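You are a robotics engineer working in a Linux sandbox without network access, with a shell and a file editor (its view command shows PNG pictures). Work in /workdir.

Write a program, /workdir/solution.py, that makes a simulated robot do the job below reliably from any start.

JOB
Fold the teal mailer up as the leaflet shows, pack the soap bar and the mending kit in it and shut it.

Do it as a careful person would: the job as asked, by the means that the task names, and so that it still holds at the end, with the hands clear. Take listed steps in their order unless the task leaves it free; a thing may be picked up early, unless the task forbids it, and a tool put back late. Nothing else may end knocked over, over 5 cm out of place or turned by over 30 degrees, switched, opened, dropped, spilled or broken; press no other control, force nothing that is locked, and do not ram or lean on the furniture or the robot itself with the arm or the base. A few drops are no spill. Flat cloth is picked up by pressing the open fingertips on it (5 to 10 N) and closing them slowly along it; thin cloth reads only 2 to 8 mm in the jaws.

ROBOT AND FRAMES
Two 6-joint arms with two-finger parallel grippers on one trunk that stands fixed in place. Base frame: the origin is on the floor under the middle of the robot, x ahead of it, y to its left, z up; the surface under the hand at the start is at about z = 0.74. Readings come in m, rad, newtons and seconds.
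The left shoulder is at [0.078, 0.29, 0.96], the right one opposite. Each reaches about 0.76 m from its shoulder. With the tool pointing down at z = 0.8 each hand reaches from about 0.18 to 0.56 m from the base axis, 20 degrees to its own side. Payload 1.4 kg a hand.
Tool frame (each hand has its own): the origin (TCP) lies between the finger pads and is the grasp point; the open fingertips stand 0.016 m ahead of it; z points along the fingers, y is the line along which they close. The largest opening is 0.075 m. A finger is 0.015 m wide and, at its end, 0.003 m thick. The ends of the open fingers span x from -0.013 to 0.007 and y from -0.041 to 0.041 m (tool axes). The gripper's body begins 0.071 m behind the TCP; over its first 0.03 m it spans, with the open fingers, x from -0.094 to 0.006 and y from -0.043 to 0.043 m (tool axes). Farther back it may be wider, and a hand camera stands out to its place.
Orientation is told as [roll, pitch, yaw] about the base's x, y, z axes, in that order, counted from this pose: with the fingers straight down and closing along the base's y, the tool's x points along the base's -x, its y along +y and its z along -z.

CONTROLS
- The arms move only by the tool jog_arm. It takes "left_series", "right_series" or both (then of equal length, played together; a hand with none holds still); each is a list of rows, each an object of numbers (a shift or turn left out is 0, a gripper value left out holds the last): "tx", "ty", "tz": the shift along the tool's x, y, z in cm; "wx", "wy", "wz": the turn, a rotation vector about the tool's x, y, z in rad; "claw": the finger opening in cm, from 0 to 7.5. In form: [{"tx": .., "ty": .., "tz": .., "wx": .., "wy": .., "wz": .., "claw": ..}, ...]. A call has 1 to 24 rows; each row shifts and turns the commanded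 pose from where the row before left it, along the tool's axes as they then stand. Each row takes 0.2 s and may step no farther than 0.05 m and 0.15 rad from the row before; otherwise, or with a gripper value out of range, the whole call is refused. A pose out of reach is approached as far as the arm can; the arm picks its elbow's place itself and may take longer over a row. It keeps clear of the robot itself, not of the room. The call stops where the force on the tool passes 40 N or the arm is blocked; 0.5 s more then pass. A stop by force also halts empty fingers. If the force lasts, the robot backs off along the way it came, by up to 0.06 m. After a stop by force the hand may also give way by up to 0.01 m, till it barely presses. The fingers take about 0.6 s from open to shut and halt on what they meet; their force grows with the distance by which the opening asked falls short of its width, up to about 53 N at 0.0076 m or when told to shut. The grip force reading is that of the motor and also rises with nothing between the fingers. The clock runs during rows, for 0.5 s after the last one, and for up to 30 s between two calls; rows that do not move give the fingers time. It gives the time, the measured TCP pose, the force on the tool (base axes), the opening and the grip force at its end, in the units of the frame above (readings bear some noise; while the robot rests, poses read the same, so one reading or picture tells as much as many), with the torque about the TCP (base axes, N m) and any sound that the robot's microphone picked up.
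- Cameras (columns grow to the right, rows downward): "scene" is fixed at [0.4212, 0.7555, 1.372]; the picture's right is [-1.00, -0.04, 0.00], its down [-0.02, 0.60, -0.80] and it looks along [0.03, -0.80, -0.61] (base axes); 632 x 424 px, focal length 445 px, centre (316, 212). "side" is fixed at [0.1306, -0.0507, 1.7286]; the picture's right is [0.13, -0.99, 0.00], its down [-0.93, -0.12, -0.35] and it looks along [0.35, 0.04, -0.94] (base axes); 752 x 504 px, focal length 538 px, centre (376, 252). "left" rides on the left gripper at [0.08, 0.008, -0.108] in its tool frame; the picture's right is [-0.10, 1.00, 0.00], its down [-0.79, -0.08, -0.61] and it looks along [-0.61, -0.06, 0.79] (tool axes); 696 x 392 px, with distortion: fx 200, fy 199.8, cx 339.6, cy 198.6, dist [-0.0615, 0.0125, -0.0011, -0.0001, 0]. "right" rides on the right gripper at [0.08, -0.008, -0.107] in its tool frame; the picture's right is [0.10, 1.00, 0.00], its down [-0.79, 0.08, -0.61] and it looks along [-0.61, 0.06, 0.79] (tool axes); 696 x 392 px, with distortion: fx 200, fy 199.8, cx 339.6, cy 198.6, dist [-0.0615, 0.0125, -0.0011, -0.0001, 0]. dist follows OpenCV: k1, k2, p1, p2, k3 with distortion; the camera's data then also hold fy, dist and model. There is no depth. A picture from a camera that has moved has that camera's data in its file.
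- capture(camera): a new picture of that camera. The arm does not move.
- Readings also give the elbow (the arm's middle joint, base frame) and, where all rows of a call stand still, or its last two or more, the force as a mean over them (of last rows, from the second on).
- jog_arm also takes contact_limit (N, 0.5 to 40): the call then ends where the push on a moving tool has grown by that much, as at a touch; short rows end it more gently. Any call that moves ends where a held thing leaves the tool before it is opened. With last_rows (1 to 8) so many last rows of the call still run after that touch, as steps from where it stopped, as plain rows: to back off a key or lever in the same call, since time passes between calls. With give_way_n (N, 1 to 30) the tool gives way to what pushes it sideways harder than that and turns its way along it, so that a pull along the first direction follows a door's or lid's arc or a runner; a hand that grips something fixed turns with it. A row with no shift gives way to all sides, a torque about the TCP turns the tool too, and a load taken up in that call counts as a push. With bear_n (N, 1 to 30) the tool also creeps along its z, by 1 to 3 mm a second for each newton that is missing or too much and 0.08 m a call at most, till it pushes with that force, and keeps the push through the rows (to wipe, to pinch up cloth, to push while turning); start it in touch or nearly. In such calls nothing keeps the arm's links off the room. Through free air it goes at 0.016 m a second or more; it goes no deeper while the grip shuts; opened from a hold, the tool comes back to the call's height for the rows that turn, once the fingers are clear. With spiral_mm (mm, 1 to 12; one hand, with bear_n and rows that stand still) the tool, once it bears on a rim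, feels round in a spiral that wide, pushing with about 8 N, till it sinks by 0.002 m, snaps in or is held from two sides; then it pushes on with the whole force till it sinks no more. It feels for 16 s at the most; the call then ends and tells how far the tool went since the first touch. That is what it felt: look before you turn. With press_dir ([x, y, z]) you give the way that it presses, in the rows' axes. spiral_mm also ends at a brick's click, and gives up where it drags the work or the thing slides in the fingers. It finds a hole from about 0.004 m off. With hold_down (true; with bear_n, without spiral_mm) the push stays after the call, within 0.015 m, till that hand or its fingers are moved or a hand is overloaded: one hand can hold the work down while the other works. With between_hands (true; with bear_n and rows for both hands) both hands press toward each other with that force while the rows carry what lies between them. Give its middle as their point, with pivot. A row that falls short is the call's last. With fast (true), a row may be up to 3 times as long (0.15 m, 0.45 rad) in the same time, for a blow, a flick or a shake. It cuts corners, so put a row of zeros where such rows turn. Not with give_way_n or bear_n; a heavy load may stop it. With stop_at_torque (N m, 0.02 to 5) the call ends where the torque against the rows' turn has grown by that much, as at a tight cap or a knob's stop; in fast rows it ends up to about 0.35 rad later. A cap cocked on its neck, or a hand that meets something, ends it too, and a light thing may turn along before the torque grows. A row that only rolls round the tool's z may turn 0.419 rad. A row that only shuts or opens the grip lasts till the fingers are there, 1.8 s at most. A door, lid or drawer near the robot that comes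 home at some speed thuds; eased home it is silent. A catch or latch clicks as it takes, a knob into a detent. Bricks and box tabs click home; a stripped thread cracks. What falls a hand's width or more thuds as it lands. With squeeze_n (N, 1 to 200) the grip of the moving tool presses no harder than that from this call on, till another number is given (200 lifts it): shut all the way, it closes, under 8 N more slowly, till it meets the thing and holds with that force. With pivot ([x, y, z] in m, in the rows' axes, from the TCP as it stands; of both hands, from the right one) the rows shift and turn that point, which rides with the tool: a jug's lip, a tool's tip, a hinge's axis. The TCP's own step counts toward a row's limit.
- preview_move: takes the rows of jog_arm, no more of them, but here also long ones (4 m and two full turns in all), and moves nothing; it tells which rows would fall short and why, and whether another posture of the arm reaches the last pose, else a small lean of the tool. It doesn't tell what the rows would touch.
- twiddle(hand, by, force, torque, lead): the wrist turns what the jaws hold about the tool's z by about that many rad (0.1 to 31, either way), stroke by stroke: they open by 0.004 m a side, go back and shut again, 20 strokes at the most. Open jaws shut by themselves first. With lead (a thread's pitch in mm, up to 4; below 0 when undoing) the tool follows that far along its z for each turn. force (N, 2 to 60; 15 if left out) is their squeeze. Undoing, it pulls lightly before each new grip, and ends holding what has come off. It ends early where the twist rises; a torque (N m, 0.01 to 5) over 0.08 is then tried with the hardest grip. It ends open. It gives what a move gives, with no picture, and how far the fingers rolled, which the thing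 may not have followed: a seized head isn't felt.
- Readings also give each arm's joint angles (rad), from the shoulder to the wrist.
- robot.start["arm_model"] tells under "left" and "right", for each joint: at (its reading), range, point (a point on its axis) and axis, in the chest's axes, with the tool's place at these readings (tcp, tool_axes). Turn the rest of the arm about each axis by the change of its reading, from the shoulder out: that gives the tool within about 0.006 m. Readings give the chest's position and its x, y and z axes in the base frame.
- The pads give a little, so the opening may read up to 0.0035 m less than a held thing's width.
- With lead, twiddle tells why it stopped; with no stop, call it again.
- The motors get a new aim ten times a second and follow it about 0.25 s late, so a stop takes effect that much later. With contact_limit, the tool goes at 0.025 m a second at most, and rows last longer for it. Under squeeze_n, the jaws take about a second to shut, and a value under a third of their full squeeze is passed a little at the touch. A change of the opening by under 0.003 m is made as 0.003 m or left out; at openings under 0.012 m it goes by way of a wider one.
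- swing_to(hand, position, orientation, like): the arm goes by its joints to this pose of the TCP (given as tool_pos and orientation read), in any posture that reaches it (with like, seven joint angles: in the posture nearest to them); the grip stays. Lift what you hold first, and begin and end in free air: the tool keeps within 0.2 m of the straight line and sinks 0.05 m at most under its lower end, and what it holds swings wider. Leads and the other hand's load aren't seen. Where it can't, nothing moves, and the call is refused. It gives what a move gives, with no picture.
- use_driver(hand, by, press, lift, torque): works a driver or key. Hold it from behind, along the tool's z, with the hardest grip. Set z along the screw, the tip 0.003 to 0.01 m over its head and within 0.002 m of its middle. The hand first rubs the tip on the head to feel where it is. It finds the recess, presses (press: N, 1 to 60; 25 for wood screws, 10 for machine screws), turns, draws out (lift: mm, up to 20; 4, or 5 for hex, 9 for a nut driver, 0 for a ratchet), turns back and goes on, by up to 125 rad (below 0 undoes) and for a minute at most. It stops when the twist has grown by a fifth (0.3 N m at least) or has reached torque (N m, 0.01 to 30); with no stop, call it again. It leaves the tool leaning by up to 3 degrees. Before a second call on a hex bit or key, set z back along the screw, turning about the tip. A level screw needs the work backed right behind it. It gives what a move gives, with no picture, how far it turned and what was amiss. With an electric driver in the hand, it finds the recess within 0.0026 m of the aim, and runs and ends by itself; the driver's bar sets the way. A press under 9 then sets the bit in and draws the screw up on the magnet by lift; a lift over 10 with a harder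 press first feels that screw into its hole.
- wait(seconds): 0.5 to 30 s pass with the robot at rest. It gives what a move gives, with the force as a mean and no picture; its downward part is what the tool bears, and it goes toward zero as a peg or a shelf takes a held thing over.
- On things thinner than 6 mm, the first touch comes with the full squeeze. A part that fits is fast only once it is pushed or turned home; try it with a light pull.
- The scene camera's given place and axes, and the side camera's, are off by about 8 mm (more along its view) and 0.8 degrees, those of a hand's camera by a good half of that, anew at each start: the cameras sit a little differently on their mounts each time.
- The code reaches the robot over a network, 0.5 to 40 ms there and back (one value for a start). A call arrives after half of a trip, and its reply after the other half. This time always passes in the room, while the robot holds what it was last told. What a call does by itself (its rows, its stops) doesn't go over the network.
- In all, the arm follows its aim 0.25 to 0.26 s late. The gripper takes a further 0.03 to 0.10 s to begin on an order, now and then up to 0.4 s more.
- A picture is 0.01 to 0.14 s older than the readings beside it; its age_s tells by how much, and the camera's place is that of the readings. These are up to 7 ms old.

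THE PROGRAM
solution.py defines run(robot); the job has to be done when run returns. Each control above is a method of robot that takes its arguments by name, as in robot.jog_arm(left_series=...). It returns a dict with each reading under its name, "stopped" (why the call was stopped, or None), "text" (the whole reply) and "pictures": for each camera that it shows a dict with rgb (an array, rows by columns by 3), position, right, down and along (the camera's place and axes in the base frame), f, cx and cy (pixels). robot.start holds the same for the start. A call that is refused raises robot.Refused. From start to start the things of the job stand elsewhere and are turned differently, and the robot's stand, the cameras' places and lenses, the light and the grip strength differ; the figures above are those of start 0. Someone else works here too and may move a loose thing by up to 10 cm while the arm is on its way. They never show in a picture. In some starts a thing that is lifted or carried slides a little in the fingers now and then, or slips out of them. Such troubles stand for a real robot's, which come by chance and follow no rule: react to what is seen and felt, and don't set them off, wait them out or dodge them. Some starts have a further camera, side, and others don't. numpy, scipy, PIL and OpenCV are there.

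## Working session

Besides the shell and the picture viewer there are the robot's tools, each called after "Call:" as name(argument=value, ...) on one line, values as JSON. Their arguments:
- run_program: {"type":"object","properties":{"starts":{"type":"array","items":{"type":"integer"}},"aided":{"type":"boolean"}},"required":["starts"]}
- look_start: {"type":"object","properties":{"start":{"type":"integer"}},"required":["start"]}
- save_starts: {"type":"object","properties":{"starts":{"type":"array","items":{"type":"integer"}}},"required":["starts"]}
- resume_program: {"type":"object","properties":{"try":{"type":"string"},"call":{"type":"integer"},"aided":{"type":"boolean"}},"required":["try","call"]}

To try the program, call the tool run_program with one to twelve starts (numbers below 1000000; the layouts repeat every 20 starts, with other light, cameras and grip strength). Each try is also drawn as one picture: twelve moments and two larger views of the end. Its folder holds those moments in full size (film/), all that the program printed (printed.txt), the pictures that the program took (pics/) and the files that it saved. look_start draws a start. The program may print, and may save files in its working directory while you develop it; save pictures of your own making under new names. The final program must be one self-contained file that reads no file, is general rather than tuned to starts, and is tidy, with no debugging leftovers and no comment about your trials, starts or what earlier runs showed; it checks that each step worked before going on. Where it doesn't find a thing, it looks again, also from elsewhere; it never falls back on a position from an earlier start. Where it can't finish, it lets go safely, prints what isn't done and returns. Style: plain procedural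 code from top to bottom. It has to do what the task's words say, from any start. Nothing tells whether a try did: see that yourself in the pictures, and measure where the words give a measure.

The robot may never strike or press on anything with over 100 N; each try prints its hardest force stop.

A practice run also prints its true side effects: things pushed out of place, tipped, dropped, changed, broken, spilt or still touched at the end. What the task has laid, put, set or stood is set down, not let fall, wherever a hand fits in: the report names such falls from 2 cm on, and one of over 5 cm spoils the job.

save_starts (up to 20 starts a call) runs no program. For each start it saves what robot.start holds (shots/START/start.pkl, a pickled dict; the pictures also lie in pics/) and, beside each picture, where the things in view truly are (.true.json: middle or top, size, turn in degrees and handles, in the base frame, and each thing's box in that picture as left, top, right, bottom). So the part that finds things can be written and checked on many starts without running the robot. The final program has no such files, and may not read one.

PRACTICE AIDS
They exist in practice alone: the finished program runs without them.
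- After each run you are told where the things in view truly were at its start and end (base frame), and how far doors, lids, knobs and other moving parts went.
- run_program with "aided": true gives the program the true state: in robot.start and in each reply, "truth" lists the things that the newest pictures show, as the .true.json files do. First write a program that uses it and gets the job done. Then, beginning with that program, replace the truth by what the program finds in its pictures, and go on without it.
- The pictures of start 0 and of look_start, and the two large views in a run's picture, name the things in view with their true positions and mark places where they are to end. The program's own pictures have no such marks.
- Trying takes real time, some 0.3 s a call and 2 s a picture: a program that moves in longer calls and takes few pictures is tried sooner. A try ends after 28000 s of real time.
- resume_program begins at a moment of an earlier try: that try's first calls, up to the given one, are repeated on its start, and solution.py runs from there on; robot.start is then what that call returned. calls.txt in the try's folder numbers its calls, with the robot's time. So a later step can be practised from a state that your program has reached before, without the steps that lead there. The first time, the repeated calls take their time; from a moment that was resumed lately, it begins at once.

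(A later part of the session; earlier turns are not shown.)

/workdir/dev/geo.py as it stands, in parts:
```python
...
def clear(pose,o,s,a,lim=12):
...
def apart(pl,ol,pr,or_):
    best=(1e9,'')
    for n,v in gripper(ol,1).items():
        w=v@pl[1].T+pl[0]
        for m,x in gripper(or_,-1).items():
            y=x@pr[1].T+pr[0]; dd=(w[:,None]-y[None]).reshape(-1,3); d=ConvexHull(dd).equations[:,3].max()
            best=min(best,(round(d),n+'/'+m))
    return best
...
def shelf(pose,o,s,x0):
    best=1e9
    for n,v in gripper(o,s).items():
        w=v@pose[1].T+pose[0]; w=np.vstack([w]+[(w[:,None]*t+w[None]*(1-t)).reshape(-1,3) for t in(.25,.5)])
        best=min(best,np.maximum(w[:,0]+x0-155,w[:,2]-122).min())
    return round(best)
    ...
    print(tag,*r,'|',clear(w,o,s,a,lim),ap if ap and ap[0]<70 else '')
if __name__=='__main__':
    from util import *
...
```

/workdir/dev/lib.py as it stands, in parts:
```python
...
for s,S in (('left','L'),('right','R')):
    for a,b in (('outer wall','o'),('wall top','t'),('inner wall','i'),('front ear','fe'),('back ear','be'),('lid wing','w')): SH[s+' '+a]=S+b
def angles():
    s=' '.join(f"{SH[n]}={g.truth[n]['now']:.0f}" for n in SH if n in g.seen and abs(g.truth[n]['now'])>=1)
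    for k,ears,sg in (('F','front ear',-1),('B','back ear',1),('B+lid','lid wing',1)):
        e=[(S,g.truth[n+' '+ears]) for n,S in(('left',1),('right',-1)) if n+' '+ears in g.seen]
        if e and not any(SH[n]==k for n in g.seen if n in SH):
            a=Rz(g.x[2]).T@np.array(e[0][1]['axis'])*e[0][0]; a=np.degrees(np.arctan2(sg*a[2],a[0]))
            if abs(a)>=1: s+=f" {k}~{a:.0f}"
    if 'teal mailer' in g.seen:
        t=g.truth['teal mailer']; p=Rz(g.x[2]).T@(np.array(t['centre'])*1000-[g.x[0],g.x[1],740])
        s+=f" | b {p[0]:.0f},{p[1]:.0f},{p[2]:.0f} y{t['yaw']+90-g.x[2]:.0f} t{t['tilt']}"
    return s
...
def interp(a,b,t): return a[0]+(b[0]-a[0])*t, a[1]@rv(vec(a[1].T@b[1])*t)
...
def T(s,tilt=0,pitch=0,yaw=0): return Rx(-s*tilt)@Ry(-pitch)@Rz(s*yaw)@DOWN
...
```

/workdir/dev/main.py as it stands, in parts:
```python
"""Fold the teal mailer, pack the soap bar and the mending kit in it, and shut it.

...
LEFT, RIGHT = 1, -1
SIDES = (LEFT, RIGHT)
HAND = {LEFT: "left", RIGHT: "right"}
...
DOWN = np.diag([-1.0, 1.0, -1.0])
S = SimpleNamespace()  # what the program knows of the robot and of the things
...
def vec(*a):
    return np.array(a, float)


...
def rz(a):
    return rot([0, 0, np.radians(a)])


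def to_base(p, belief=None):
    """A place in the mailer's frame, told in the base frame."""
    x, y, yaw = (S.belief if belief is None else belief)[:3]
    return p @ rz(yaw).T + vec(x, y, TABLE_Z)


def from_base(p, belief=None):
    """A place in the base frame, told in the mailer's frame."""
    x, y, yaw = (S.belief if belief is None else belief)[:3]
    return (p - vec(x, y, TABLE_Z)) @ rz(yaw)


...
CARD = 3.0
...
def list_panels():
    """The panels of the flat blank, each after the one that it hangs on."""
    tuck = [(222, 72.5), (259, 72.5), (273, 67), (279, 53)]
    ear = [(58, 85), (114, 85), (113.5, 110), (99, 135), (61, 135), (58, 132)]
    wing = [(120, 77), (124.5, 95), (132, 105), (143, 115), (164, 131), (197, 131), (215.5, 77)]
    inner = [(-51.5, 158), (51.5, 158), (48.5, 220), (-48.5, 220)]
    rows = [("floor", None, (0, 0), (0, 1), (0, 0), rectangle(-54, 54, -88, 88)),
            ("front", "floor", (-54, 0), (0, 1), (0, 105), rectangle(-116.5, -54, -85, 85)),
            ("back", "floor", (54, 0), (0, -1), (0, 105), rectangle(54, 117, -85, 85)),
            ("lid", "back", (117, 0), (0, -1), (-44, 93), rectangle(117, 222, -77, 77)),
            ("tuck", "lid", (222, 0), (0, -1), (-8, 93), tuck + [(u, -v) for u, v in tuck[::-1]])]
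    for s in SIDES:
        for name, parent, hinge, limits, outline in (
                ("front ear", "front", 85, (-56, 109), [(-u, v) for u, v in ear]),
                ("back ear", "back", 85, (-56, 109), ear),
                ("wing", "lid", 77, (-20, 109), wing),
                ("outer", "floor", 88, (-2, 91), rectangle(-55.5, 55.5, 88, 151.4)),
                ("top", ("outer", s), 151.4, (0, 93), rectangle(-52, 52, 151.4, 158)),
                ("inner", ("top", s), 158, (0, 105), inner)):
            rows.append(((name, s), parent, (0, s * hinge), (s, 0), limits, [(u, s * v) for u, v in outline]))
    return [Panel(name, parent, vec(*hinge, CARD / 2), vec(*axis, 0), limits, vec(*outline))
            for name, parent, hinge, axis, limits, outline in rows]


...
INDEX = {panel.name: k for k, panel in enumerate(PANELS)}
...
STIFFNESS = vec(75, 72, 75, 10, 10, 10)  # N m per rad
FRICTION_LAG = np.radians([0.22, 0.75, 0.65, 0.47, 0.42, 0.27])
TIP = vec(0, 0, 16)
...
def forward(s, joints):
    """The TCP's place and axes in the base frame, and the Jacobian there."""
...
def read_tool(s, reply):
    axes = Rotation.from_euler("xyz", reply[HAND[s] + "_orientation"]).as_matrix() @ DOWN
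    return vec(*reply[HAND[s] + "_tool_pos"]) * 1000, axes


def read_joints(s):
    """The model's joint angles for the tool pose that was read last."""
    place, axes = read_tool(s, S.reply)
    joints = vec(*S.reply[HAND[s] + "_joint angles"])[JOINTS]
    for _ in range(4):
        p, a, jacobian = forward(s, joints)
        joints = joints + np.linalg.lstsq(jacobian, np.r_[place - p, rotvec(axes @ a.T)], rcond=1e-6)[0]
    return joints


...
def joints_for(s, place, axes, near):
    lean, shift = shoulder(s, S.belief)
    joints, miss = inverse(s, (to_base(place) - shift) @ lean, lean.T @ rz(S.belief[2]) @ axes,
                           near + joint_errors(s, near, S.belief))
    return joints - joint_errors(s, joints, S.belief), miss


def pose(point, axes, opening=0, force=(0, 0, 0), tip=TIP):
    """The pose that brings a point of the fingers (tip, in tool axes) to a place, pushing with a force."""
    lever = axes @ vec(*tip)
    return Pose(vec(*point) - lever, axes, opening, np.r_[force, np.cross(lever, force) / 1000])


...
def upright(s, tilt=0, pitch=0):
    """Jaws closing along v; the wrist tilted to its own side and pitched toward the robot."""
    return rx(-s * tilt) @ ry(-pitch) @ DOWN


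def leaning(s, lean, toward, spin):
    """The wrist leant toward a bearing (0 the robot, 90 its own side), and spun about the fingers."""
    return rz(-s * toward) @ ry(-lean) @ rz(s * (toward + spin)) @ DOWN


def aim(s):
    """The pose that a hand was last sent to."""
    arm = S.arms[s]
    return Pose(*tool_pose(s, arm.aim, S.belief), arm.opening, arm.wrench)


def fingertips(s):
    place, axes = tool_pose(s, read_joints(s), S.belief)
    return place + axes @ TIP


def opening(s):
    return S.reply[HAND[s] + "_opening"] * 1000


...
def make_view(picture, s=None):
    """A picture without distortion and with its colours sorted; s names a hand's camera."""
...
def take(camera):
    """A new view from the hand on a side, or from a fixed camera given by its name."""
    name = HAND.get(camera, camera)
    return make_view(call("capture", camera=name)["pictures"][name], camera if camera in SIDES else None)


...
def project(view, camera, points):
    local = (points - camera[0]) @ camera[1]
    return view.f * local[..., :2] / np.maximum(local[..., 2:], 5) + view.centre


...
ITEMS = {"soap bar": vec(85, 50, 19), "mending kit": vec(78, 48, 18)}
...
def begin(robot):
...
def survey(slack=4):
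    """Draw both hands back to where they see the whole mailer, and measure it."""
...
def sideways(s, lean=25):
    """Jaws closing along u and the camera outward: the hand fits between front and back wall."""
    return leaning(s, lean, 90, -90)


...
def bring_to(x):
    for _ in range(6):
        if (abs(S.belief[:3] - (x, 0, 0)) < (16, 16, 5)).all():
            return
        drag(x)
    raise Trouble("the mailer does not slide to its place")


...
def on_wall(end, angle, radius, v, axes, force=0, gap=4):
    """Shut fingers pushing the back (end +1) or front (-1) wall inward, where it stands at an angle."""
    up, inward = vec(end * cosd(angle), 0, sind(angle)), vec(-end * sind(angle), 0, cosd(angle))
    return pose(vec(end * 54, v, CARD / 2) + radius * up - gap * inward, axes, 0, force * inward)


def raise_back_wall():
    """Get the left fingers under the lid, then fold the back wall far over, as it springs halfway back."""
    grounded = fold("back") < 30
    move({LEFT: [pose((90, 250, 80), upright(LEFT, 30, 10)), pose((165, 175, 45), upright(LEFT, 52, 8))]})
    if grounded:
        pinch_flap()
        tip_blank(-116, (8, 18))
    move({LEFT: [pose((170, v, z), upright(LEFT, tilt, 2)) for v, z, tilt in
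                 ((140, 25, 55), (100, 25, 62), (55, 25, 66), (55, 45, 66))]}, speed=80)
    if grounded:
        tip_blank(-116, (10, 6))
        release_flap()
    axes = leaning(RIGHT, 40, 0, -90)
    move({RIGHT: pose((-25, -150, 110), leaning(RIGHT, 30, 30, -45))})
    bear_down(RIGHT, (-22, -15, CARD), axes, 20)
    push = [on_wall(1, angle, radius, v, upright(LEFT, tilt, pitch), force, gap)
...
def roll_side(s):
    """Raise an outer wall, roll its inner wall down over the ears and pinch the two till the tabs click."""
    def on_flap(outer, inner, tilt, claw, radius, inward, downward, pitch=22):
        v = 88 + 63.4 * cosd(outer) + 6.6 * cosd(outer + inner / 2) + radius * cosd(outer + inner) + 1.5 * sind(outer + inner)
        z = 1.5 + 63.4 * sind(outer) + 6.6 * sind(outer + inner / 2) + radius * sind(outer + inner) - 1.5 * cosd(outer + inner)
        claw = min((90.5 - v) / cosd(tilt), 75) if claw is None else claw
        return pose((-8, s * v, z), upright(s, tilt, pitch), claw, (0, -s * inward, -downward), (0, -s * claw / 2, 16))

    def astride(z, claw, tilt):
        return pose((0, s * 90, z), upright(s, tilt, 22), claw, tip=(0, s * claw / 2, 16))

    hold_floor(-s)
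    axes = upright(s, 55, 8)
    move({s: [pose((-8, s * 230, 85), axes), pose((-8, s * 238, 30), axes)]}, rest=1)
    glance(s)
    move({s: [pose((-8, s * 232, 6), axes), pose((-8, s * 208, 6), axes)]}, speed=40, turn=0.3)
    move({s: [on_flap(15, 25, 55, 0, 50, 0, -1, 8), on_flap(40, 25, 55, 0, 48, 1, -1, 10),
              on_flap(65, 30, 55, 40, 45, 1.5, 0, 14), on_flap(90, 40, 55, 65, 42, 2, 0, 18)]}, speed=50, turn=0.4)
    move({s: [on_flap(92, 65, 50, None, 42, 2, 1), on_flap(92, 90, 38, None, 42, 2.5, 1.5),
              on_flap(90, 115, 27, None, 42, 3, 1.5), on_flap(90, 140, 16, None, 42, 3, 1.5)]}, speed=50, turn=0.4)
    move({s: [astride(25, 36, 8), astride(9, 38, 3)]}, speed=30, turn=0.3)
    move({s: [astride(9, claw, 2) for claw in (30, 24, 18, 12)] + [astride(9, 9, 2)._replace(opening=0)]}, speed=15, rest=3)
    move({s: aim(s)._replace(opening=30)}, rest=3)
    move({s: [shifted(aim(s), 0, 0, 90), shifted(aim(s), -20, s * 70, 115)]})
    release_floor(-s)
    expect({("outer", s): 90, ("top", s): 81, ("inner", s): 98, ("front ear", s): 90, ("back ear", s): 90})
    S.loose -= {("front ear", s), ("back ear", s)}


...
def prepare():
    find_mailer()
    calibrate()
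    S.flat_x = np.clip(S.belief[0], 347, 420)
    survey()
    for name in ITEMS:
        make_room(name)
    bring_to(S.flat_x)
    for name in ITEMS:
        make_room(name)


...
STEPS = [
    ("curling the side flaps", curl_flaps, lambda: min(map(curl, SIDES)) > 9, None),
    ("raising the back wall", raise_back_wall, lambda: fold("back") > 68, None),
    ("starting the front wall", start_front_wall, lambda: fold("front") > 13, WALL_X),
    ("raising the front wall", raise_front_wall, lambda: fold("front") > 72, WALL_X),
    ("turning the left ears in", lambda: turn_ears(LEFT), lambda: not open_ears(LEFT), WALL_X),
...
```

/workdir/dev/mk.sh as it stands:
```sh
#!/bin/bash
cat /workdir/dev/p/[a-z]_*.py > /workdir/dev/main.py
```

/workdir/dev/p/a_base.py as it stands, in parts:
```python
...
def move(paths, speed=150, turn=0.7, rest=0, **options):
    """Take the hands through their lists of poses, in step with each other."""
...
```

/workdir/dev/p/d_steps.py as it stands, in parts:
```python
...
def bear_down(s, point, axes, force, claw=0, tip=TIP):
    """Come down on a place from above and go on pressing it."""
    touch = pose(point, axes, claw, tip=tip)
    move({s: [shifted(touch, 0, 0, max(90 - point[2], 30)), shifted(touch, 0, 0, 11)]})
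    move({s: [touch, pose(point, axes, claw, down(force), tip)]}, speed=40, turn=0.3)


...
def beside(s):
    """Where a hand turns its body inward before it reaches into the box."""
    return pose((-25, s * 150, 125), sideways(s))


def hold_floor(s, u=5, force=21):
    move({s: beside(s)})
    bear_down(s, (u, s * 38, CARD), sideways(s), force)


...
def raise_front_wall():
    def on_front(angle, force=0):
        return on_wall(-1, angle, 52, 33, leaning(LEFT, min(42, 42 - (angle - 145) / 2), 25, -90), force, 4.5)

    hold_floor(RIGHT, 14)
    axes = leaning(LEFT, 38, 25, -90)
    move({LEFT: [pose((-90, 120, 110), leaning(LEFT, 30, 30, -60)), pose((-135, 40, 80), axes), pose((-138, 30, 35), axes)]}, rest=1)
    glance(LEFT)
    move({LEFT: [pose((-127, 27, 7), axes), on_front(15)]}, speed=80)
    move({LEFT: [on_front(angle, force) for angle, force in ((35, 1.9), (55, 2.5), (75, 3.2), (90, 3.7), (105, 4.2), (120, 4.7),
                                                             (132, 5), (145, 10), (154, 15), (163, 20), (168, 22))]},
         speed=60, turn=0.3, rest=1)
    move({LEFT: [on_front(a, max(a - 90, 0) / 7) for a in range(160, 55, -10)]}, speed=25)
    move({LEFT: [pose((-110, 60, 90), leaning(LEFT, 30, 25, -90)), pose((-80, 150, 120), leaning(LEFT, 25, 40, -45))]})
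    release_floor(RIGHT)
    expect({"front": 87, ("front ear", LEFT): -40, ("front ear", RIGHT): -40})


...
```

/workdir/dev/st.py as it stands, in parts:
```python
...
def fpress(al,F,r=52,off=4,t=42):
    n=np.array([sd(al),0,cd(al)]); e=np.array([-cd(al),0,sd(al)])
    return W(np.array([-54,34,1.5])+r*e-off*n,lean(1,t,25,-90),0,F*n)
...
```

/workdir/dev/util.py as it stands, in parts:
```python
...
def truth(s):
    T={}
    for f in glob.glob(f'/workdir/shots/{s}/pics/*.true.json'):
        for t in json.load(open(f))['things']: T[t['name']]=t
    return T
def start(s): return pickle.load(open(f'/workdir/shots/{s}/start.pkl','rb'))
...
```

```bash
cd /workdir/dev; cat > dry.py <<'E'
"""kinematic dry run: perfect arm, looks accept what is expected"""
import sys, main as M, util, numpy as np, inspect
from main import *
import geo
np.set_printoptions(suppress=True,precision=0,linewidth=200)
class Fake:
    class Refused(Exception): pass
    def __init__(s,st): s.start=st; s.r={k:v for k,v in st.items()}; s.t=0; s.n=0
    def jog_arm(f,**k):
        f.n+=1
        for s in SIDES:
            rows=k.get(HAND[s]+'_series')
            if not rows: continue
            n=len(rows)
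            for r in rows:
                if np.linalg.norm([r['tx'],r['ty'],r['tz']])>5 or np.linalg.norm([r['wx'],r['wy'],r['wz']])>0.15: print('  ROW',where(),r)
            q=S.arms[s].sent; p,a,_=forward(s,q)
            f.r[HAND[s]+'_tool_pos']=p/1000; f.r[HAND[s]+'_orientation']=Rotation.from_matrix(a@DOWN).as_euler('xyz'); f.r[HAND[s]+'_joint angles']=np.insert(q,2,0)
            f.r[HAND[s]+'_opening']=max(rows[-1]['claw']/100,0.002)
        f.t+=n*0.2+0.5; f.r['text']=''; return dict(f.r)
    def swing_to(f,**k): return dict(f.r)
def where():
    st=[x for x in inspect.stack() if x.filename.endswith('main.py') and x.function not in('move','play','call','<lambda>','<listcomp>')]
    return '<'.join(f'{x.function}:{x.lineno}' for x in st[:2])
def dry(n,full=True,x0=None):
    st=util.start(n); T=util.truth(n); f=Fake(st); begin(f); t=T['teal mailer']; S.belief[:3]=t['centre'][0]*1000,t['centre'][1]*1000,t['yaw']+90
    items={k:vec(T[k]['centre'][0]*1000,T[k]['centre'][1]*1000,T[k]['yaw']) for k in ITEMS}; pics=[0]
    def take(c): pics[0]+=1; return c
    M.take=take; M.mount_camera=lambda *a:None; M.find_mailer=lambda:None; M.check_held=lambda *a:None
    M.fit_views=lambda v,b,sl,lo:SimpleNamespace(belief=b.copy(),doubt=S.doubt,folds=S.folds.copy(),found=vec(100),expected=vec(100))
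    M.spot_item=lambda v,k,floor=0:(0.01,items[k])
    def put(s,name,goal): items[name]=np.r_[to_base(goal.place+goal.axes@TIP)[:2],0]; print('   put',name,items[name]); put0(s,name,goal)
    M.put_down=put
    def jf(s,place,axes,near):
        q,miss=jf0(s,place,axes,near)
        if inspect.stack(0)[1].function=='move': worst[0]=max(worst[0],miss); trace.append((s,place,axes,S.arms[s].opening))
        return q,miss
    def mv(paths,**k):
        worst[0]=0; trace.clear(); before={s:aim(s) for s in SIDES}
        mv0(paths,**k); o=''
        if worst[0]>1.5: o+=f' miss {worst[0]:.1f}'
        cur={s:(before[s].place,before[s].axes,before[s].opening) for s in SIDES}; ap=(999,''); sh=999
        per={s:[t[1:] for t in trace if t[0]==s] for s in SIDES}; N=max(map(len,per.values()))
        for i in list(range(N-1,-1,-3)):
            for s in SIDES:
                if per[s]: cur[s]=per[s][i]
            if np.linalg.norm(cur[1][0]-cur[-1][0])<330: ap=min(ap,geo.apart(cur[1][:2],cur[1][2],cur[-1][:2],cur[-1][2]))
            for s in SIDES:
                if per[s]: sh=min(sh,geo.shelf((to_base(cur[s][0])-[0,0,740],rz(S.belief[2])@cur[s][1]),cur[s][2],s,0))
        if ap[0]<30: o+=f' apart {ap}'
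        if sh<12: o+=f' shelf {sh}'
        if o: print('  ',where(),o)
    worst=[0]; trace=[]; M.joints_for=jf; M.move=mv
    print('start',n,S.belief[:3])
    try:
        prepare()
        for what,step,done,x in STEPS:
            if not full and 'pack' not in what and 'back wall' not in what: continue
            bring_to(x or S.flat_x); step(); survey()
            if full: print(what,f'{f.t:.0f}s',f.n,'calls',pics[0],'pics',done())
    except Trouble as e:
        import traceback; print('  TROUBLE',e,[f'{x.name}:{x.lineno}' for x in traceback.extract_tb(e.__traceback__)][-4:])
put0,jf0,mv0=M.put_down,M.joints_for,M.move
if __name__=='__main__':
    for a in sys.argv[1:]: dry(int(a.rstrip('f')),a.endswith('f'))
E
time python dry.py 0f
```

```text
start 0 [369. -19. -10.]
   put soap bar [449. 345.   0.]
curling the side flaps 51s 24 calls 36 pics True
   raise_back_wall:949  apart (24, 'cam/body')
   raise_back_wall:949  apart (25, 'cam/body')
raising the back wall 102s 43 calls 39 pics True
starting the front wall 153s 62 calls 46 pics True
   raise_front_wall:981  apart (-21, 'body/body')
   raise_front_wall:984  apart (-19, 'body/body')
raising the front wall 190s 74 calls 49 pics True
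turning the left ears in 231s 89 calls 52 pics True
turning the right ears in 272s 104 calls 55 pics True
straightening the walls 307s 119 calls 58 pics True
   roll_side:1080  apart (20, 'g-1/body')
   roll_side:1081  apart (21, 'g-1/body')
rolling the right side 343s 133 calls 61 pics True
   roll_side:1080  apart (20, 'body/g-1')
   roll_side:1081  apart (21, 'body/g-1')
rolling the left side 378s 147 calls 64 pics True
   put soap bar [404.  30.   0.]
packing the soap bar 413s 165 calls 77 pics True
   put mending kit [404. -30.   0.]
packing the mending kit 434s 178 calls 86 pics True
   fold_wing:1229  apart (29, 'f-1/body')
folding the left wing 469s 191 calls 89 pics True
   fold_wing:1229  apart (29, 'body/f1')
folding the right wing 505s 204 calls 92 pics True
   fold_tuck:1255  apart (28, 'body/g1')
folding the tuck flap 542s 217 calls 95 pics True
shutting the lid 579s 231 calls 98 pics True
real	0m22.372s
user	0m22.409s
sys	0m0.160s
```

```bash
cd /workdir/dev; cat > r10.py <<'E'
from main import *
import geo, st
print('old',geo.apart(st.fpress(168,22,t=30.5),0,st.HF,0))
A=dict(F=162,B=84,lid=-21,Lfe=-78,Rfe=-78,Lbe=-34,Rbe=-34,Lt=14,Rt=14,Lw=16)
for hv,hl,hu in((38,25,14),(45,30,14),(50,35,14),(50,30,16),(55,35,16)):
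    H=pose((hu,-hv,3),sideways(-1,hl))
    print(hv,hl,geo.clear(H[:2],0,-1,A,8))
    for v,ln,tw in((33,30.5,25),(45,30.5,25),(45,36,25),(50,32,40),(50,36,40),(45,40,45)):
        P=on_wall(-1,165,52,v,leaning(1,ln,tw,-90))
        print('    ',v,ln,tw,geo.apart(P[:2],0,H[:2],0),geo.clear(P[:2],0,1,A,8) if hv==38 else '')
E
python r10.py
```

```text
old (-21, 'body/body')
38 25 f/base -1, f/F -0, g/F 2, body/lid 7, body/Rw 6
     33 30.5 25 (-20, 'body/body') f/F -1
     45 30.5 25 (-19, 'body/body') f/F -1
     45 36 25 (-9, 'body/body') f/F -2
     50 32 40 (-11, 'body/body') f/F -2
     50 36 40 (-4, 'body/body') f/F -2
     45 40 45 (3, 'body/body') f/F -3, f/base 7
45 30 f/base -2, f/F -0, g/F 1, body/lid 8, body/Rw 5
     33 30.5 25 (-19, 'body/body') 
     45 30.5 25 (-17, 'body/body') 
     45 36 25 (-8, 'body/body') 
     50 32 40 (0, 'g1/body') 
     50 36 40 (5, 'g1/body') 
     45 40 45 (9, 'g1/body') 
50 35 f/base -2, f/F -1, g/F 1, g/Rfe 6, body/Rw 6
     33 30.5 25 (-14, 'body/body') 
     45 30.5 25 (-3, 'body/body') 
     45 36 25 (2, 'body/body') 
     50 32 40 (15, 'body/body') 
     50 36 40 (19, 'g1/body') 
     45 40 45 (23, 'g1/body') 
50 30 f/base -2, f/F 2, g/F 2, body/lid 7, body/Rw 5
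     33 30.5 25 (-17, 'body/body') 
     45 30.5 25 (-12, 'body/body') 
     45 36 25 (-4, 'body/body') 
     50 32 40 (4, 'g1/body') 
     50 36 40 (8, 'g1/body') 
     45 40 45 (14, 'g1/body') 
55 35 f/base -2, f/F 1, f/Rfe 7, g/F 1, g/Rfe 7, body/Rw 5
     33 30.5 25 (-10, 'body/body') 
     45 30.5 25 (2, 'body/body') 
     45 36 25 (7, 'body/body') 
     50 32 40 (20, 'body/body') 
     50 36 40 (24, 'g1/body') 
     45 40 45 (28, 'g1/body') 
```

```bash
cd /workdir/dev; python - <<'E'
s=open('p/d_steps.py').read()
s=s.replace('''def hold_floor(s, u=5, force=21):
    move({s: beside(s)})
    bear_down(s, (u, s * 38, CARD), sideways(s), force)''','''def hold_floor(s, u=5, v=40, lean=27):
    move({s: beside(s)})
    bear_down(s, (u, s * v, CARD), sideways(s, lean), 21)''')
s=s.replace("on_wall(-1, angle, 52, 33, leaning(LEFT, min(42, 42 - (angle - 145) / 2), 25, -90), force, 4.5)","on_wall(-1, angle, 52, np.interp(angle, (100, 140), (35, 48)),\n                       leaning(LEFT, np.interp(angle, (145, 160), (42, 36)), np.interp(angle, (100, 140), (25, 40)), -90), force, 4.5)")
s=s.replace("hold_floor(RIGHT, 14)","hold_floor(RIGHT, 16, 48, 35)")
open('p/d_steps.py','w').write(s)
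E
./mk.sh; (python dry.py 0f 1 2 3 4 5 6 7 8 9 > /tmp/a.txt &  python dry.py 10 11 12 13 14 15 16 17 18 19 > /tmp/b.txt; wait); cat /tmp/a.txt /tmp/b.txt | grep -v "cam/body\|True$\|\[404"
```

```text
start 0 [369. -19. -10.]
   put soap bar [449. 345.   0.]
   raise_front_wall:982  apart (16, 'g1/body')
   raise_front_wall:985  apart (14, 'g1/body')
   roll_side:1081  apart (26, 'g-1/body')
   roll_side:1082  apart (27, 'g-1/body')
   roll_side:1081  apart (26, 'body/g-1')
   roll_side:1082  apart (27, 'body/g-1')
   fold_wing:1230  apart (29, 'f-1/body')
   fold_wing:1230  apart (29, 'body/f1')
   fold_tuck:1256  apart (28, 'body/g1')
start 1 [387. 164. -29.]
   put mending kit [ 440. -345.    0.]
   put soap bar [391.  30.   0.]
   put mending kit [391. -30.   0.]
start 2 [ 393. -157.   12.]
   put soap bar [390. 345.   0.]
   put soap bar [397.  30.   0.]
   put mending kit [397. -30.   0.]
start 3 [275.   7. -14.]
   put soap bar [402. 345.   0.]
start 4 [276.  15. -16.]
   put mending kit [ 390. -345.    0.]
start 5 [294. -78.   6.]
   put soap bar [390. 345.   0.]
start 6 [340.  63. -14.]
start 7 [306.  33.  10.]
   put mending kit [ 390. -345.    0.]
start 8 [351.  50.  21.]
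   put mending kit [ 421. -345.    0.]
start 9 [331.  98.  24.]
   put soap bar [403. 345.   0.]
   put mending kit [ 395. -345.    0.]
start 10 [400.  -9.  62.]
   put soap bar [391. 345.   0.]
   raise_back_wall:932  miss 3.7
  TROUBLE a pose is out of the left arm's reach ['dry:59', 'raise_back_wall:949', 'mv:40', 'move:345']
start 11 [310.  70. -13.]
   put mending kit [ 401. -345.    0.]
start 12 [472. -63.  14.]
   put soap bar [442. 345.   0.]
  TROUBLE a pose is out of the left arm's reach ['dry:59', 'raise_back_wall:932', 'mv:40', 'move:345']
start 13 [320.  27.  22.]
   put soap bar [394. 345.   0.]
start 14 [403. -73.  34.]
   put soap bar [480. 345.   0.]
  TROUBLE a pose is out of the left arm's reach ['dry:59', 'raise_back_wall:932', 'mv:40', 'move:345']
start 15 [348.  -6. -34.]
   put mending kit [ 425. -345.    0.]
start 16 [457.  -6.  34.]
   put mending kit [ 470. -345.    0.]
  TROUBLE a pose is out of the left arm's reach ['dry:59', 'raise_back_wall:932', 'mv:40', 'move:345']
start 17 [466. 157.  -6.]
   put mending kit [ 480. -345.    0.]
  TROUBLE a pose is out of the left arm's reach ['dry:59', 'raise_back_wall:932', 'mv:40', 'move:345']
start 18 [420.  -8.  25.]
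   put soap bar [480. 345.   0.]
  TROUBLE a pose is out of the left arm's reach ['dry:59', 'raise_back_wall:932', 'mv:40', 'move:345']
start 19 [467.  99.  10.]
   put mending kit [ 450. -345.    0.]
  TROUBLE a pose is out of the left arm's reach ['dry:59', 'raise_back_wall:932', 'mv:40', 'move:345']
```

```bash
cd /workdir/dev; cat > r10.py <<'E'
from main import *
import geo, util
np.set_printoptions(suppress=True,precision=0,linewidth=200)
begin(SimpleNamespace(start=util.start(0)))
for x in (347,385,420):
  for yaw in (0,15,30):
    S.belief[:3]=x,0,0; o=f'{x} {yaw}'
    for P in (pose((165,175,45),rz(yaw)@upright(1,52,8)),pose((170,55,25),rz(yaw)@upright(1,66,2)),on_wall(1,35,115,55,rz(yaw)@upright(1,66,2)),on_wall(1,65,108,55,rz(yaw)@upright(1,66,0)),on_wall(1,163,50,45,upright(1,26,-10))):
        q,m=joints_for(1,P.place,P.axes,S.arms[1].aim); o+=f' | {np.degrees(q)[1:]} {m:.0f}'
    print(o)
E
python r10.py
```

```text
347 0 | [57. 77. 36. 38.  6.] 0 | [69. 70. 17. 26. 25.] 0 | [59. 80. 16. 26. 26.] 0 | [48. 94. 16. 26. 24.] 0 | [46. 96. 36. 62. 24.] 0
347 15 | [48. 99.  7. 43. 28.] 0 | [ 60.  96. -21.  35.  50.] 0 | [ 51. 104. -21.  35.  50.] 0 | [ 40. 116. -20.  34.  50.] 0 | [46. 96. 36. 62. 24.] 0
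347 30 | [ 41. 115. -16.  51.  46.] 0 | [ 56. 111. -45.  48.  66.] 0 | [ 47. 119. -43.  49.  66.] 0 | [ 36. 130. -43.  48.  66.] 0 | [46. 96. 36. 62. 24.] 0
385 0 | [66. 59. 45. 38.  6.] 0 | [79. 48. 30. 26. 24.] 0 | [68. 62. 27. 26. 24.] 0 | [55. 79. 25. 25. 22.] 0 | [52. 83. 44. 62. 22.] 0
385 15 | [54. 86. 13. 43. 28.] 0 | [ 66.  82. -13.  34.  49.] 0 | [ 56.  91. -13.  35.  49.] 0 | [ 45. 104. -13.  34.  48.] 0 | [52. 83. 44. 62. 22.] 0
385 30 | [ 47. 104. -10.  52.  46.] 0 | [ 60. 100. -37.  48.  65.] 0 | [ 51. 108. -36.  48.  66.] 0 | [ 40. 120. -37.  47.  65.] 0 | [52. 83. 44. 62. 22.] 0
420 0 | [81. 30. 59. 38.  6.] 0 | [91. 24. 42. 26. 24.] 9 | [80. 36. 41. 26. 23.] 0 | [63. 63. 35. 25. 21.] 0 | [60. 69. 52. 62. 20.] 0
420 15 | [61. 72. 20. 43. 28.] 0 | [72. 67. -3. 34. 48.] 0 | [63. 78. -5. 34. 49.] 0 | [51. 93. -6. 33. 48.] 0 | [60. 69. 52. 62. 20.] 0
420 30 | [52. 92. -4. 52. 47.] 0 | [ 65.  88. -30.  47.  65.] 0 | [ 56.  97. -29.  47.  65.] 0 | [ 44. 110. -31.  46.  65.] 0 | [60. 69. 52. 62. 20.] 0
```

```bash
cd /workdir/dev; python - <<'E'
s=open('p/d_steps.py').read()
s=s.replace('''    move({LEFT: [pose((90, 250, 80), upright(LEFT, 30, 10)), pose((165, 175, 45), upright(LEFT, 52, 8))]})''','''    move({LEFT: [pose((90, 250, 90), upright(LEFT, 30, 10)), pose((165, 175, 45), rz(8) @ upright(LEFT, 52, 8))]})''')
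s=s.replace('''pose((170, v, z), upright(LEFT, tilt, 2)) for v, z, tilt in''','''pose((170, v, z), rz(6) @ upright(LEFT, tilt, 2)) for v, z, tilt in''')
open('p/d_steps.py','w').write(s)
s=open('p/e_job.py').read()
s=s.replace("np.clip(S.belief[0], 347, 420)","np.clip(S.belief[0] - 20, 347, 392)")
open('p/e_job.py','w').write(s)
E
./mk.sh; python dry.py 12 17 | grep -v "cam/body\|True$\|\[404"
cat > wrap.py <<'E'
"""development wrapper: logs estimates against the truth, saves views and states"""
import sys, os, pickle, time, inspect, copy, traceback, numpy as np, cv2
import main as M
from main import *
np.set_printoptions(suppress=True,precision=1,linewidth=220)
D=SimpleNamespace(n=0,truth={},seen=set(),k=0,snaps=set(),verbose=True,t0=time.time())
def log(*a):
    with open('log.txt','a') as f: print(*a,file=f)
SHORT={'front':'F','back':'B','lid':'lid','tuck':'tuck'}; TRUE={'front':'front wall','back':'back wall','lid':'lid','tuck':'tuck flap'}
for s,w in((1,'left'),(-1,'right')):
    for k,a,b in(('outer','o','outer wall'),('top','t','wall top'),('inner','i','inner wall'),('front ear','fe','front ear'),('back ear','be','back ear'),('wing','w','lid wing')):
        SHORT[k,s]=w[0].upper()+a; TRUE[k,s]=w+' '+b
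def where(n=1):
    f=sys._getframe(); out=[]
    while f and len(out)<n:
        c=f.f_code
        if c.co_filename.endswith('main.py') and c.co_name not in('move','play','call','<lambda>','take','<genexpr>','accept','fit_views'): out.append(f'{c.co_name}:{f.f_lineno}')
        f=f.f_back
    return '<'.join(out)
c=lambda v:','.join(str(int(round(x))) for x in v)
def true_folds(): return {k:D.truth[t]['now'] for k,t in TRUE.items() if t in D.seen and 'now' in D.truth[t]}
def true_pose():
    t=D.truth.get('teal mailer')
    if t and 'teal mailer' in D.seen: return c([*from_base(vec(*t['centre'])*1000),(t['yaw']+90-S.belief[2]+180)%360-180])+(f" t{t['tilt']}" if t['tilt'] else '')
    return ''
call0,move0,fit0,accept0,attempt0,spot0=M.call,M.move,M.fit_views,M.accept,M.attempt,M.spot_item
def call(control,**k):
    D.n+=1; r=call0(control,**k); D.seen=set()
    for t in r.get('truth') or []:
        n=t['name'].replace('teal mailer ',''); D.truth[n]=t; D.seen.add(n)
    extra=[l[:130] for l in r['text'].split('\n') if l.startswith(('heard','stopped')) or 'short' in l]
    if extra: log(f'#{D.n} !',where(),*extra)
    return r
def felt(s):
    arm=S.arms[s]; q=read_joints(s); p,a,J=forward(s,q); J=(J[:3]+np.cross(J[3:].T,a@TIP).T)/1000; w=1/(FRICTION_LAG*STIFFNESS)
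    return rz(-S.belief[2])@np.linalg.lstsq((J*w).T,(arm.sent-arm.lag-q)*STIFFNESS*w,rcond=None)[0]
def move(paths,**k):
    move0(paths,**k); o=f'#{D.n} {where()}'
    for s in paths:
        p=fingertips(s); a=aim(s); o+=f" {HAND[s][0].upper()}{c(p)} e{c(p-a.place-a.axes@TIP)} F{c(felt(s))}"+(f' o{opening(s):.1f}' if 0.3<opening(s)<74 else '')
    tf=true_folds(); ch={k:v for k,v in tf.items() if abs(v-D.last.get(k,0))>=2}; D.last.update(ch)
    log(o,'|',' '.join(f'{SHORT[k]}={v:.0f}' for k,v in ch.items()),'|',true_pose())
    if where().split(':')[0] in D.snaps: snap()
D.last={}
def snap(cam='scene'):
    p=M.call('capture',camera=cam)['pictures'][cam]; v=make_view(p); q=project(v,v.given,to_base(vec(30,0,50))); im=p['rgb']
    x=int(np.clip(q[0]-170,0,im.shape[1]-340)); y=int(np.clip(q[1]-130,0,im.shape[0]-240)); cv2.imwrite(f'snap_{D.n:03d}.png',im[y:y+240,x:x+340,::-1])
def state(): return copy.deepcopy({k:(v if k!='reply' else {a:b for a,b in v.items() if a!='pictures'}) for k,v in vars(S).items() if k!='robot'})
def slim(v): return SimpleNamespace(side=v.side,rgb=v.rgb,f=v.f,centre=v.centre,given=v.given,joints=v.joints)
def fit_views(views,start,slack,loose,*a,**k):
    t=time.time(); st=state(); f=fit0(views,start,slack,loose,*a,**k); D.k+=1; tf=true_folds(); old=S.belief; S.belief=f.belief; tp=true_pose(); S.belief=old
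    pickle.dump(dict(views=[slim(v) for v in views],state=st,start=start,slack=slack,loose=set(loose),truth={k:D.truth[k] for k in D.seen},tf=tf,folds=f.folds,belief=f.belief,where=where(2)),open(f'look_{D.n:03d}_{D.k:02d}.pkl','wb'))
    show=[k for k in SHORT if k in loose or (k in tf and abs(tf[k]-f.folds[INDEX[k]])>4) or abs(f.folds[INDEX[k]]-S.folds[INDEX[k]])>5]
    log(f'#{D.n} LOOK {where(2)} {f.found.sum()}/{f.expected.sum()} at {c(f.belief[:3])} d{c(f.belief[:3]-start[:3])} err {tp} |',' '.join(f"{SHORT[k]}={f.folds[INDEX[k]]:.0f}"+(f'({tf[k]:.0f})' if k in tf else '') for k in show),f'{time.time()-t:.1f}s' if time.time()-t>2 else '')
    return f
def spot_item(view,name,*a,**k):
    e,p=spot0(view,name,*a,**k); t=D.truth.get(name); D.k+=1
    if view.side: pickle.dump(dict(views=[slim(view)],state=state(),name=name,truth=t),open(f'item_{D.n:03d}_{D.k:02d}.pkl','wb'))
    if 'pick_up' in where() and p is not None: log(f'#{D.n} ITEM {name} {e:.3f} {c(p)}',('err '+c([p[0]-t['centre'][0]*1000,p[1]-t['centre'][1]*1000,(p[2]-t['yaw']+90)%180-90])) if t else '')
    return e,p
def mark(what):
    log(f'== {what} call {D.n} t={S.reply["time"]:.0f} real={time.time()-D.t0:.0f} clicks={S.clicks}'); pickle.dump((state(),D.n,D.last,what),open(f'state_{D.n}.pkl','wb'))
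def attempt(what,*a,**k):
    if D.stop and D.stop in what: raise SystemExit
    mark(what); return attempt0(what,*a,**k)
def pr(*a): log('PRINT',*a); print(*a)
M.call,M.move,M.fit_views,M.attempt,M.spot_item,M.print=call,move,fit_views,attempt,spot_item,pr
def dev(robot,resume=None,stop=None,snaps=()):
    D.stop=stop; D.snaps=set(snaps); D.n=0; D.k=0; D.last={}; D.t0=time.time()
    try:
        if resume:
            import glob
            st,D.n,D.last,what=pickle.load(open(glob.glob(f'/workdir/runs/{resume[0]}*/state_{resume[1]}.pkl')[0],'rb'))
            def begin(robot): vars(S).update(st); S.robot=robot
            M.begin=begin; M.prepare=lambda:None; M.STEPS[:]=M.STEPS[[x[0] for x in M.STEPS].index(what):]
        M.run(robot); mark('end')
    except SystemExit: mark(stop)
    except Exception: log(traceback.format_exc()); raise
E
cat > ../solution.py <<'E'
import sys; sys.path.insert(0,'/workdir/dev')
from wrap import dev
def run(robot): dev(robot,stop='starting the front')
E
cat > l.sh <<'E'
#!/bin/bash
# l.sh [run] [from-regex] [width]
d=$(ls -d /workdir/runs/${1}*/ | sort | tail -1); echo $d; sed -n "/${2:-.}/,\$p" $d/log.txt | cut -c1-${3:-200}
E
```

```text
start 12 [472. -63.  14.]
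   put soap bar [442. 345.   0.]
   put soap bar [396.  30.   0.]
   put mending kit [396. -30.   0.]
start 17 [466. 157.  -6.]
   put mending kit [ 480. -345.    0.]
   put soap bar [396.  30.   0.]
   put mending kit [396. -30.   0.]
```

Call:
run_program(starts=[0], aided=true)

```text
start 0: the program ran to its end; ended at 119 s after 88 calls; force stops 0; side effects: none; picture: runs/080_start0/film.png
truly, at the start (base frame, m): teal mailer middle [0.369, -0.019, 0.741], turned -100.0 degrees; soap bar middle [0.449, 0.33, 0.749], turned 41.0 degrees; teal mailer inside top [0.373, -0.02, 0.743], turned -100.0 degrees; mending kit middle [0.491, -0.334, 0.749], turned -180.0 degrees; teal mailer right outer wall middle [0.347, -0.137, 0.741], turned to -0.0 degrees (shut 90.0, open 0.0); teal mailer right front ear middle [0.266, -0.111, 0.741], turned to -0.0 degrees (shut 90.0, open 0.0); teal mailer right wall top middle [0.341, -0.171, 0.741], turned to 0.0 degrees (shut 90.0, open 0.0); teal mailer right inner wall middle [0.335, -0.205, 0.741], turned to 0.0 degrees (shut 90.0, open 0.0); teal mailer left front ear middle [0.306, 0.103, 0.741], turned to -0.0 degrees (shut 90.0, open 0.0); teal mailer right back ear middle [0.432, -0.141, 0.741], turned to 0.0 degrees (shut 90.0, open 0.0); teal mailer front wall middle [0.285, -0.004, 0.741], turned to 0.0 degrees (shut 90.0, open 0.0); teal mailer left wall top middle [0.397, 0.133, 0.741], turned to 0.0 degrees (shut 90.0, open 0.0); teal mailer left outer wall middle [0.391, 0.099, 0.741], turned to -0.0 degrees (shut 90.0, open 0.0); teal mailer left inner wall middle [0.403, 0.167, 0.741], turned to 0.0 degrees (shut 90.0, open 0.0); teal mailer back wall middle [0.453, -0.035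, 0.741], turned to -0.0 degrees (shut 90.0, open 0.0); teal mailer right lid wing middle [0.518, -0.148, 0.741], turned to 0.0 degrees (shut 90.0, open 0.0)
truly, at the end (base frame, m): teal mailer middle [0.362, -0.013, 0.741], turned -98.0 degrees; soap bar middle [0.445, 0.346, 0.749], turned 1.0 degrees; teal mailer inside top [0.366, -0.013, 0.743], turned -98.0 degrees; mending kit middle [0.491, -0.334, 0.749], turned -180.0 degrees; teal mailer right lid wing middle [0.423, -0.123, 0.854], turned to 0.3 degrees (shut 90.0, open 0.0); teal mailer right inner wall middle [0.335, -0.198, 0.753], turned to 3.4 degrees (shut 90.0, open 0.0); teal mailer right wall top middle [0.34, -0.166, 0.742], turned to 15.3 degrees (shut 90.0, open 0.0); teal mailer left inner wall middle [0.389, 0.173, 0.752], turned to 8.1 degrees (shut 90.0, open 0.0); teal mailer right outer wall middle [0.345, -0.132, 0.742], turned to 0.0 degrees (shut 90.0, open 0.0); teal mailer right back ear middle [0.418, -0.125, 0.771], turned to -38.9 degrees (shut 90.0, open 0.0); teal mailer left front ear middle [0.294, 0.107, 0.742], turned to 0.2 degrees (shut 90.0, open 0.0); teal mailer left wall top middle [0.384, 0.14, 0.742], turned to 9.4 degrees (shut 90.0, open 0.0); teal mailer left lid wing middle [0.444, 0.075, 0.856], turned to 18.7 degrees (shut 90.0, open 0.0); teal mailer right front ear middle [0.263, -0.109, 0.743], turned to 1.3 degrees (shut 90.0, open 0.0); teal mailer left outer wall middle [0.379, 0.106, 0.742], turned to 0.1 degrees (shut 90.0, open 0.0); teal mailer left back ear middle [0.443, 0.083, 0.771], turned to -27.9 degrees (shut 90.0, open 0.0)
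truly, parts that move: teal mailer right outer wall turns from 90 (shut) to 0 (open) degrees: -0 at the start, -0 to 6.4 on the way, 0 at the end; teal mailer right front ear turns from 90 (shut) to 0 (open) degrees: -0 at the start, -0 to 3.7 on the way, 1.3 at the end; teal mailer right wall top turns from 90 (shut) to 0 (open) degrees: 0 at the start, 0 to 31.4 on the way, 15.3 at the end; teal mailer right inner wall turns from 90 (shut) to 0 (open) degrees: 0 at the start, 0 to 12.1 on the way, 3.4 at the end; teal mailer left front ear turns from 90 (shut) to 0 (open) degrees: -0 at the start, -0 to 0.2 on the way, 0.2 at the end; teal mailer right back ear turns from 90 (shut) to 0 (open) degrees: 0 at the start, -76.8 to 0.3 on the way, -38.9 at the end; teal mailer front wall turns from 90 (shut) to 0 (open) degrees: 0 at the start, 0 to 6.7 on the way, 1.3 at the end; teal mailer left wall top turns from 90 (shut) to 0 (open) degrees: 0 at the start, 0 to 9.6 on the way, 9.4 at the end
```

```bash
/workdir/dev/l.sh
```

```text
/workdir/runs/080_start0/
#4 LOOK locate:722<find_mailer:766 679/749 at 368,-20,-11 d-6,7,-1 err 1,2,1,1 |  
#5 calibrate:777 L-77,179,94 e-1,1,-1 F0,0,1 R-4,-195,93 e-2,-1,-1 F0,0,1 |  | 1,2,1,1
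#8 calibrate:777 L10,155,95 e-1,1,0 F0,0,0 R68,-140,94 e0,-1,-1 F0,0,0 |  | 1,2,1,1
#11 calibrate:777 L-35,121,93 e-1,0,-2 F0,0,1 R14,-126,95 e-1,-1,0 F0,1,0 |  | 1,2,1,1
#14 calibrate:777 L-14,171,95 e0,0,0 F0,0,0 R52,-163,95 e0,0,0 F0,0,-1 |  | 1,2,1,1
#16 LOOK calibrate:783<prepare:1332 317/340 at 371,-21,-11 d3,-1,0 err -2,2,1,1 |  
#16 LOOK calibrate:783<prepare:1332 550/570 at 372,-22,-11 d1,0,0 err -4,2,1,1 |  
#16 LOOK calibrate:783<prepare:1332 560/621 at 373,-23,-11 d1,-1,0 err -4,3,1,1 |  
#16 LOOK calibrate:783<prepare:1332 365/373 at 373,-23,-11 d1,0,0 err -5,3,1,1 |  
#17 survey:730 L-68,160,135 e0,0,0 F0,0,1 R-2,-174,135 e-1,-1,0 F0,0,1 |  | -5,3,1,1
#21 LOOK survey:735<prepare:1334 619/679 at 373,-23,-11 d0,0,0 err -5,3,1,1 |  
#26 pick_up:1129 L15,358,109 e-1,0,-1 F0,0,0 |  | -5,3,1,1
#27 ITEM soap bar 0.016 458,331,40 err 9,1,-1
#28 pick_up:1129 L13,363,58 e-2,-1,-2 F0,0,1 |  | -5,3,1,1
#29 ITEM soap bar 0.017 458,330,40 err 9,0,-1
#30 pick_up:1139 L14,361,4 e-2,-2,-1 F0,0,0 |  | -5,3,1,1
#31 pick_up:1140 L13,361,4 e-3,-1,-1 F0,0,0 o49.7 |  | -5,3,1,1
#32 pick_up:1142 L13,361,16 e-4,-2,-4 F0,0,1 o49.7 |  | -5,3,1,1
#33 make_room:1164 L6,375,16 e-6,-2,-4 F0,0,1 o49.7 |  | -5,3,1,1
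#34 put_down:1148 L8,376,4 e-4,-1,-2 F0,0,-2 o49.7 |  | -5,3,1,1
#35 put_down:1149 L9,374,4 e-3,-3,-1 F0,1,0 o57.5 |  | -5,3,1,1
#36 put_down:1150 L13,375,36 e1,-2,1 F0,0,0 o57.5 |  | -5,3,1,1
#37 make_room:1166 L-67,161,135 e0,1,0 F0,-1,-1 |  | -5,3,1,1
#42 drag:852 L0,91,33 e-1,0,0 F0,0,0 R15,-70,32 e-1,-1,-1 F0,0,1 |  | -5,3,1,1
#44 LOOK glance:744<drag:853 422/459 at 371,-24,-11 d-2,-1,0 err -3,4,1,1 |  
#45 drag:854 L0,92,3 e-2,2,0 F0,0,-5 R15,-70,3 e-2,-1,0 F0,0,-4 |  | -3,4,1,1
#46 drag:855 L-35,111,3 e3,2,0 F-2,0,-5 R7,-47,4 e0,-3,1 F-1,3,-5 |  | -18,20,1,8
#47 drag:856 L-37,110,126 e1,1,1 F0,0,0 R8,-46,125 e1,-2,0 F0,1,-1 |  | -19,19,1,8
#48 survey:730 L-36,169,135 e-1,-1,0 F0,1,2 R-37,-171,135 e-3,-1,0 F0,1,-1 |  | 3,-1,1,-3
#50 LOOK survey:735<drag:858 544/613 at 360,-5,-3 d6,-5,-3 err -4,4,1,0 |  
== curling the side flaps call 58 t=52 real=118 clicks=0
#59 curl_flaps:883 L4,191,30 e-1,-1,-1 F0,0,1 R3,-191,29 e-2,1,-1 F0,0,2 |  | -4,4,1,0
#61 LOOK glance:744<curl_flaps:884 359/388 at 360,-5,-3 d0,-1,0 err -4,4,1,0 |  
#62 curl_flaps:885 L4,182,7 e-2,2,1 F0,-6,-3 R4,-177,6 e-1,4,1 F0,5,-1 |  | -2,7,2,0
#63 curl_flaps:887 L6,195,76 e1,0,0 F0,0,0 R5,-195,76 e0,0,1 F0,0,-1 | Lt=10 Li=8 Rt=15 Ri=3 | -3,4,1,0
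#64 survey:730 L-43,168,135 e2,0,0 F0,0,1 R-27,-172,134 e-2,0,-1 F0,0,1 |  | -3,4,1,0
#66 LOOK survey:735<attempt:1320 523/587 at 360,-6,-3 d1,0,0 err -3,4,1,0 | Lt=14(10) Li=5(8) Rt=16(15) Ri=4(3) 
== raising the back wall call 66 t=64 real=144 clicks=0
#67 raise_back_wall:928 L164,176,45 e-1,1,0 F0,0,0 |  | -3,4,1,0
#68 pinch_flap:902 R-2,-230,33 e-2,0,-2 F0,-1,1 o26.2 |  | -3,4,1,0
#69 LOOK glance:744<pinch_flap:903 171/220 at 359,-6,-3 d-1,0,0 err -3,4,1,0 | Lt=14(10) 
#70 pinch_flap:904 R1,-193,31 e1,3,4 F0,-1,-1 o2.1 | Rt=24 Ri=11 | -3,7,1,1
#71 tip_blank:911 R-15,-195,62 e-1,1,1 F1,1,-1 o2.1 | Ro=2 Ri=9 | -4,3,33,-1 t17
#72 raise_back_wall:932 L168,60,35 e-2,5,-10 F1,-2,0 | Lw=2 Rt=26 | -2,0,34,-1 t17
#73 tip_blank:911 R-3,-195,39 e0,1,0 F0,-1,0 o2.1 | Ro=6 Rt=31 Ri=12 Rfe=4 | -2,0,38,1 t14
#74 release_flap:915 R-3,-195,39 e0,1,0 F0,-1,0 o30.1 | Ro=2 Rt=17 Ri=4 Rfe=2 | -1,1,35,0 t14
#75 release_flap:916 R-9,-240,96 e1,0,1 F0,0,0 o30.1 |  | -3,-2,41,1 t15
#76 raise_back_wall:938 R-25,-150,110 e0,0,0 F0,0,0 |  | -3,-1,39,1 t14
#77 bear_down:802 R-20,-16,19 e2,-1,5 F0,1,-1 | F=7 B=6 Lw=9 | 0,-1,25,-2 t15
#78 bear_down:803 R-21,-20,-2 e1,-5,-5 F-1,-1,-20 | F=1 B=15 lid=4 Lw=40 | 3,-6,2,-5
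#80 raise_back_wall:949 L9,49,18 e3,4,2 F-6,-2,-26 R-20,-21,-2 e2,-6,-5 F1,0,-20 | B=161 lid=-42 Lbe=-70 Lw=18 Rbe=-77 | 3,-7,1,-5
#82 raise_back_wall:949 L84,41,53 e1,-4,10 F1,0,-1 R-21,-21,-3 e1,-6,-6 F-1,-1,-21 | B=90 lid=-16 Lbe=-36 Rbe=-39 | 3,-7,1,-5
#83 raise_back_wall:951 L20,219,119 e0,-1,-1 F0,0,0 | B=86 Lbe=-28 | 3,-7,1,-5
#84 lift_off:807 R-20,-18,75 e2,-3,2 F0,0,-1 |  | 3,-7,1,-5
#85 raise_back_wall:954 R-36,-151,120 e-1,-1,0 F0,0,0 |  | 3,-7,1,-5
#86 survey:730 L-45,168,134 e0,0,-1 F0,0,1 R-26,-173,134 e-1,-1,-1 F0,0,1 |  | 3,-7,1,-5
#88 LOOK survey:735<attempt:1320 537/575 at 365,-18,-9 d6,-12,-6 err -4,4,1,1 | B=86 lid=-15 Lt=14(9) Lbe=-30(-28) Lw=19(19) Rbe=-40(-39) 
== starting the front call 88 t=118 real=257 clicks=0
```

```bash
cd /workdir; cat > solution.py <<'E'
import sys; sys.path.insert(0,'/workdir/dev')
from wrap import dev
def run(robot): dev(robot,resume=('080',88),stop='packing the soap')
E
```

```text
(no output)
```

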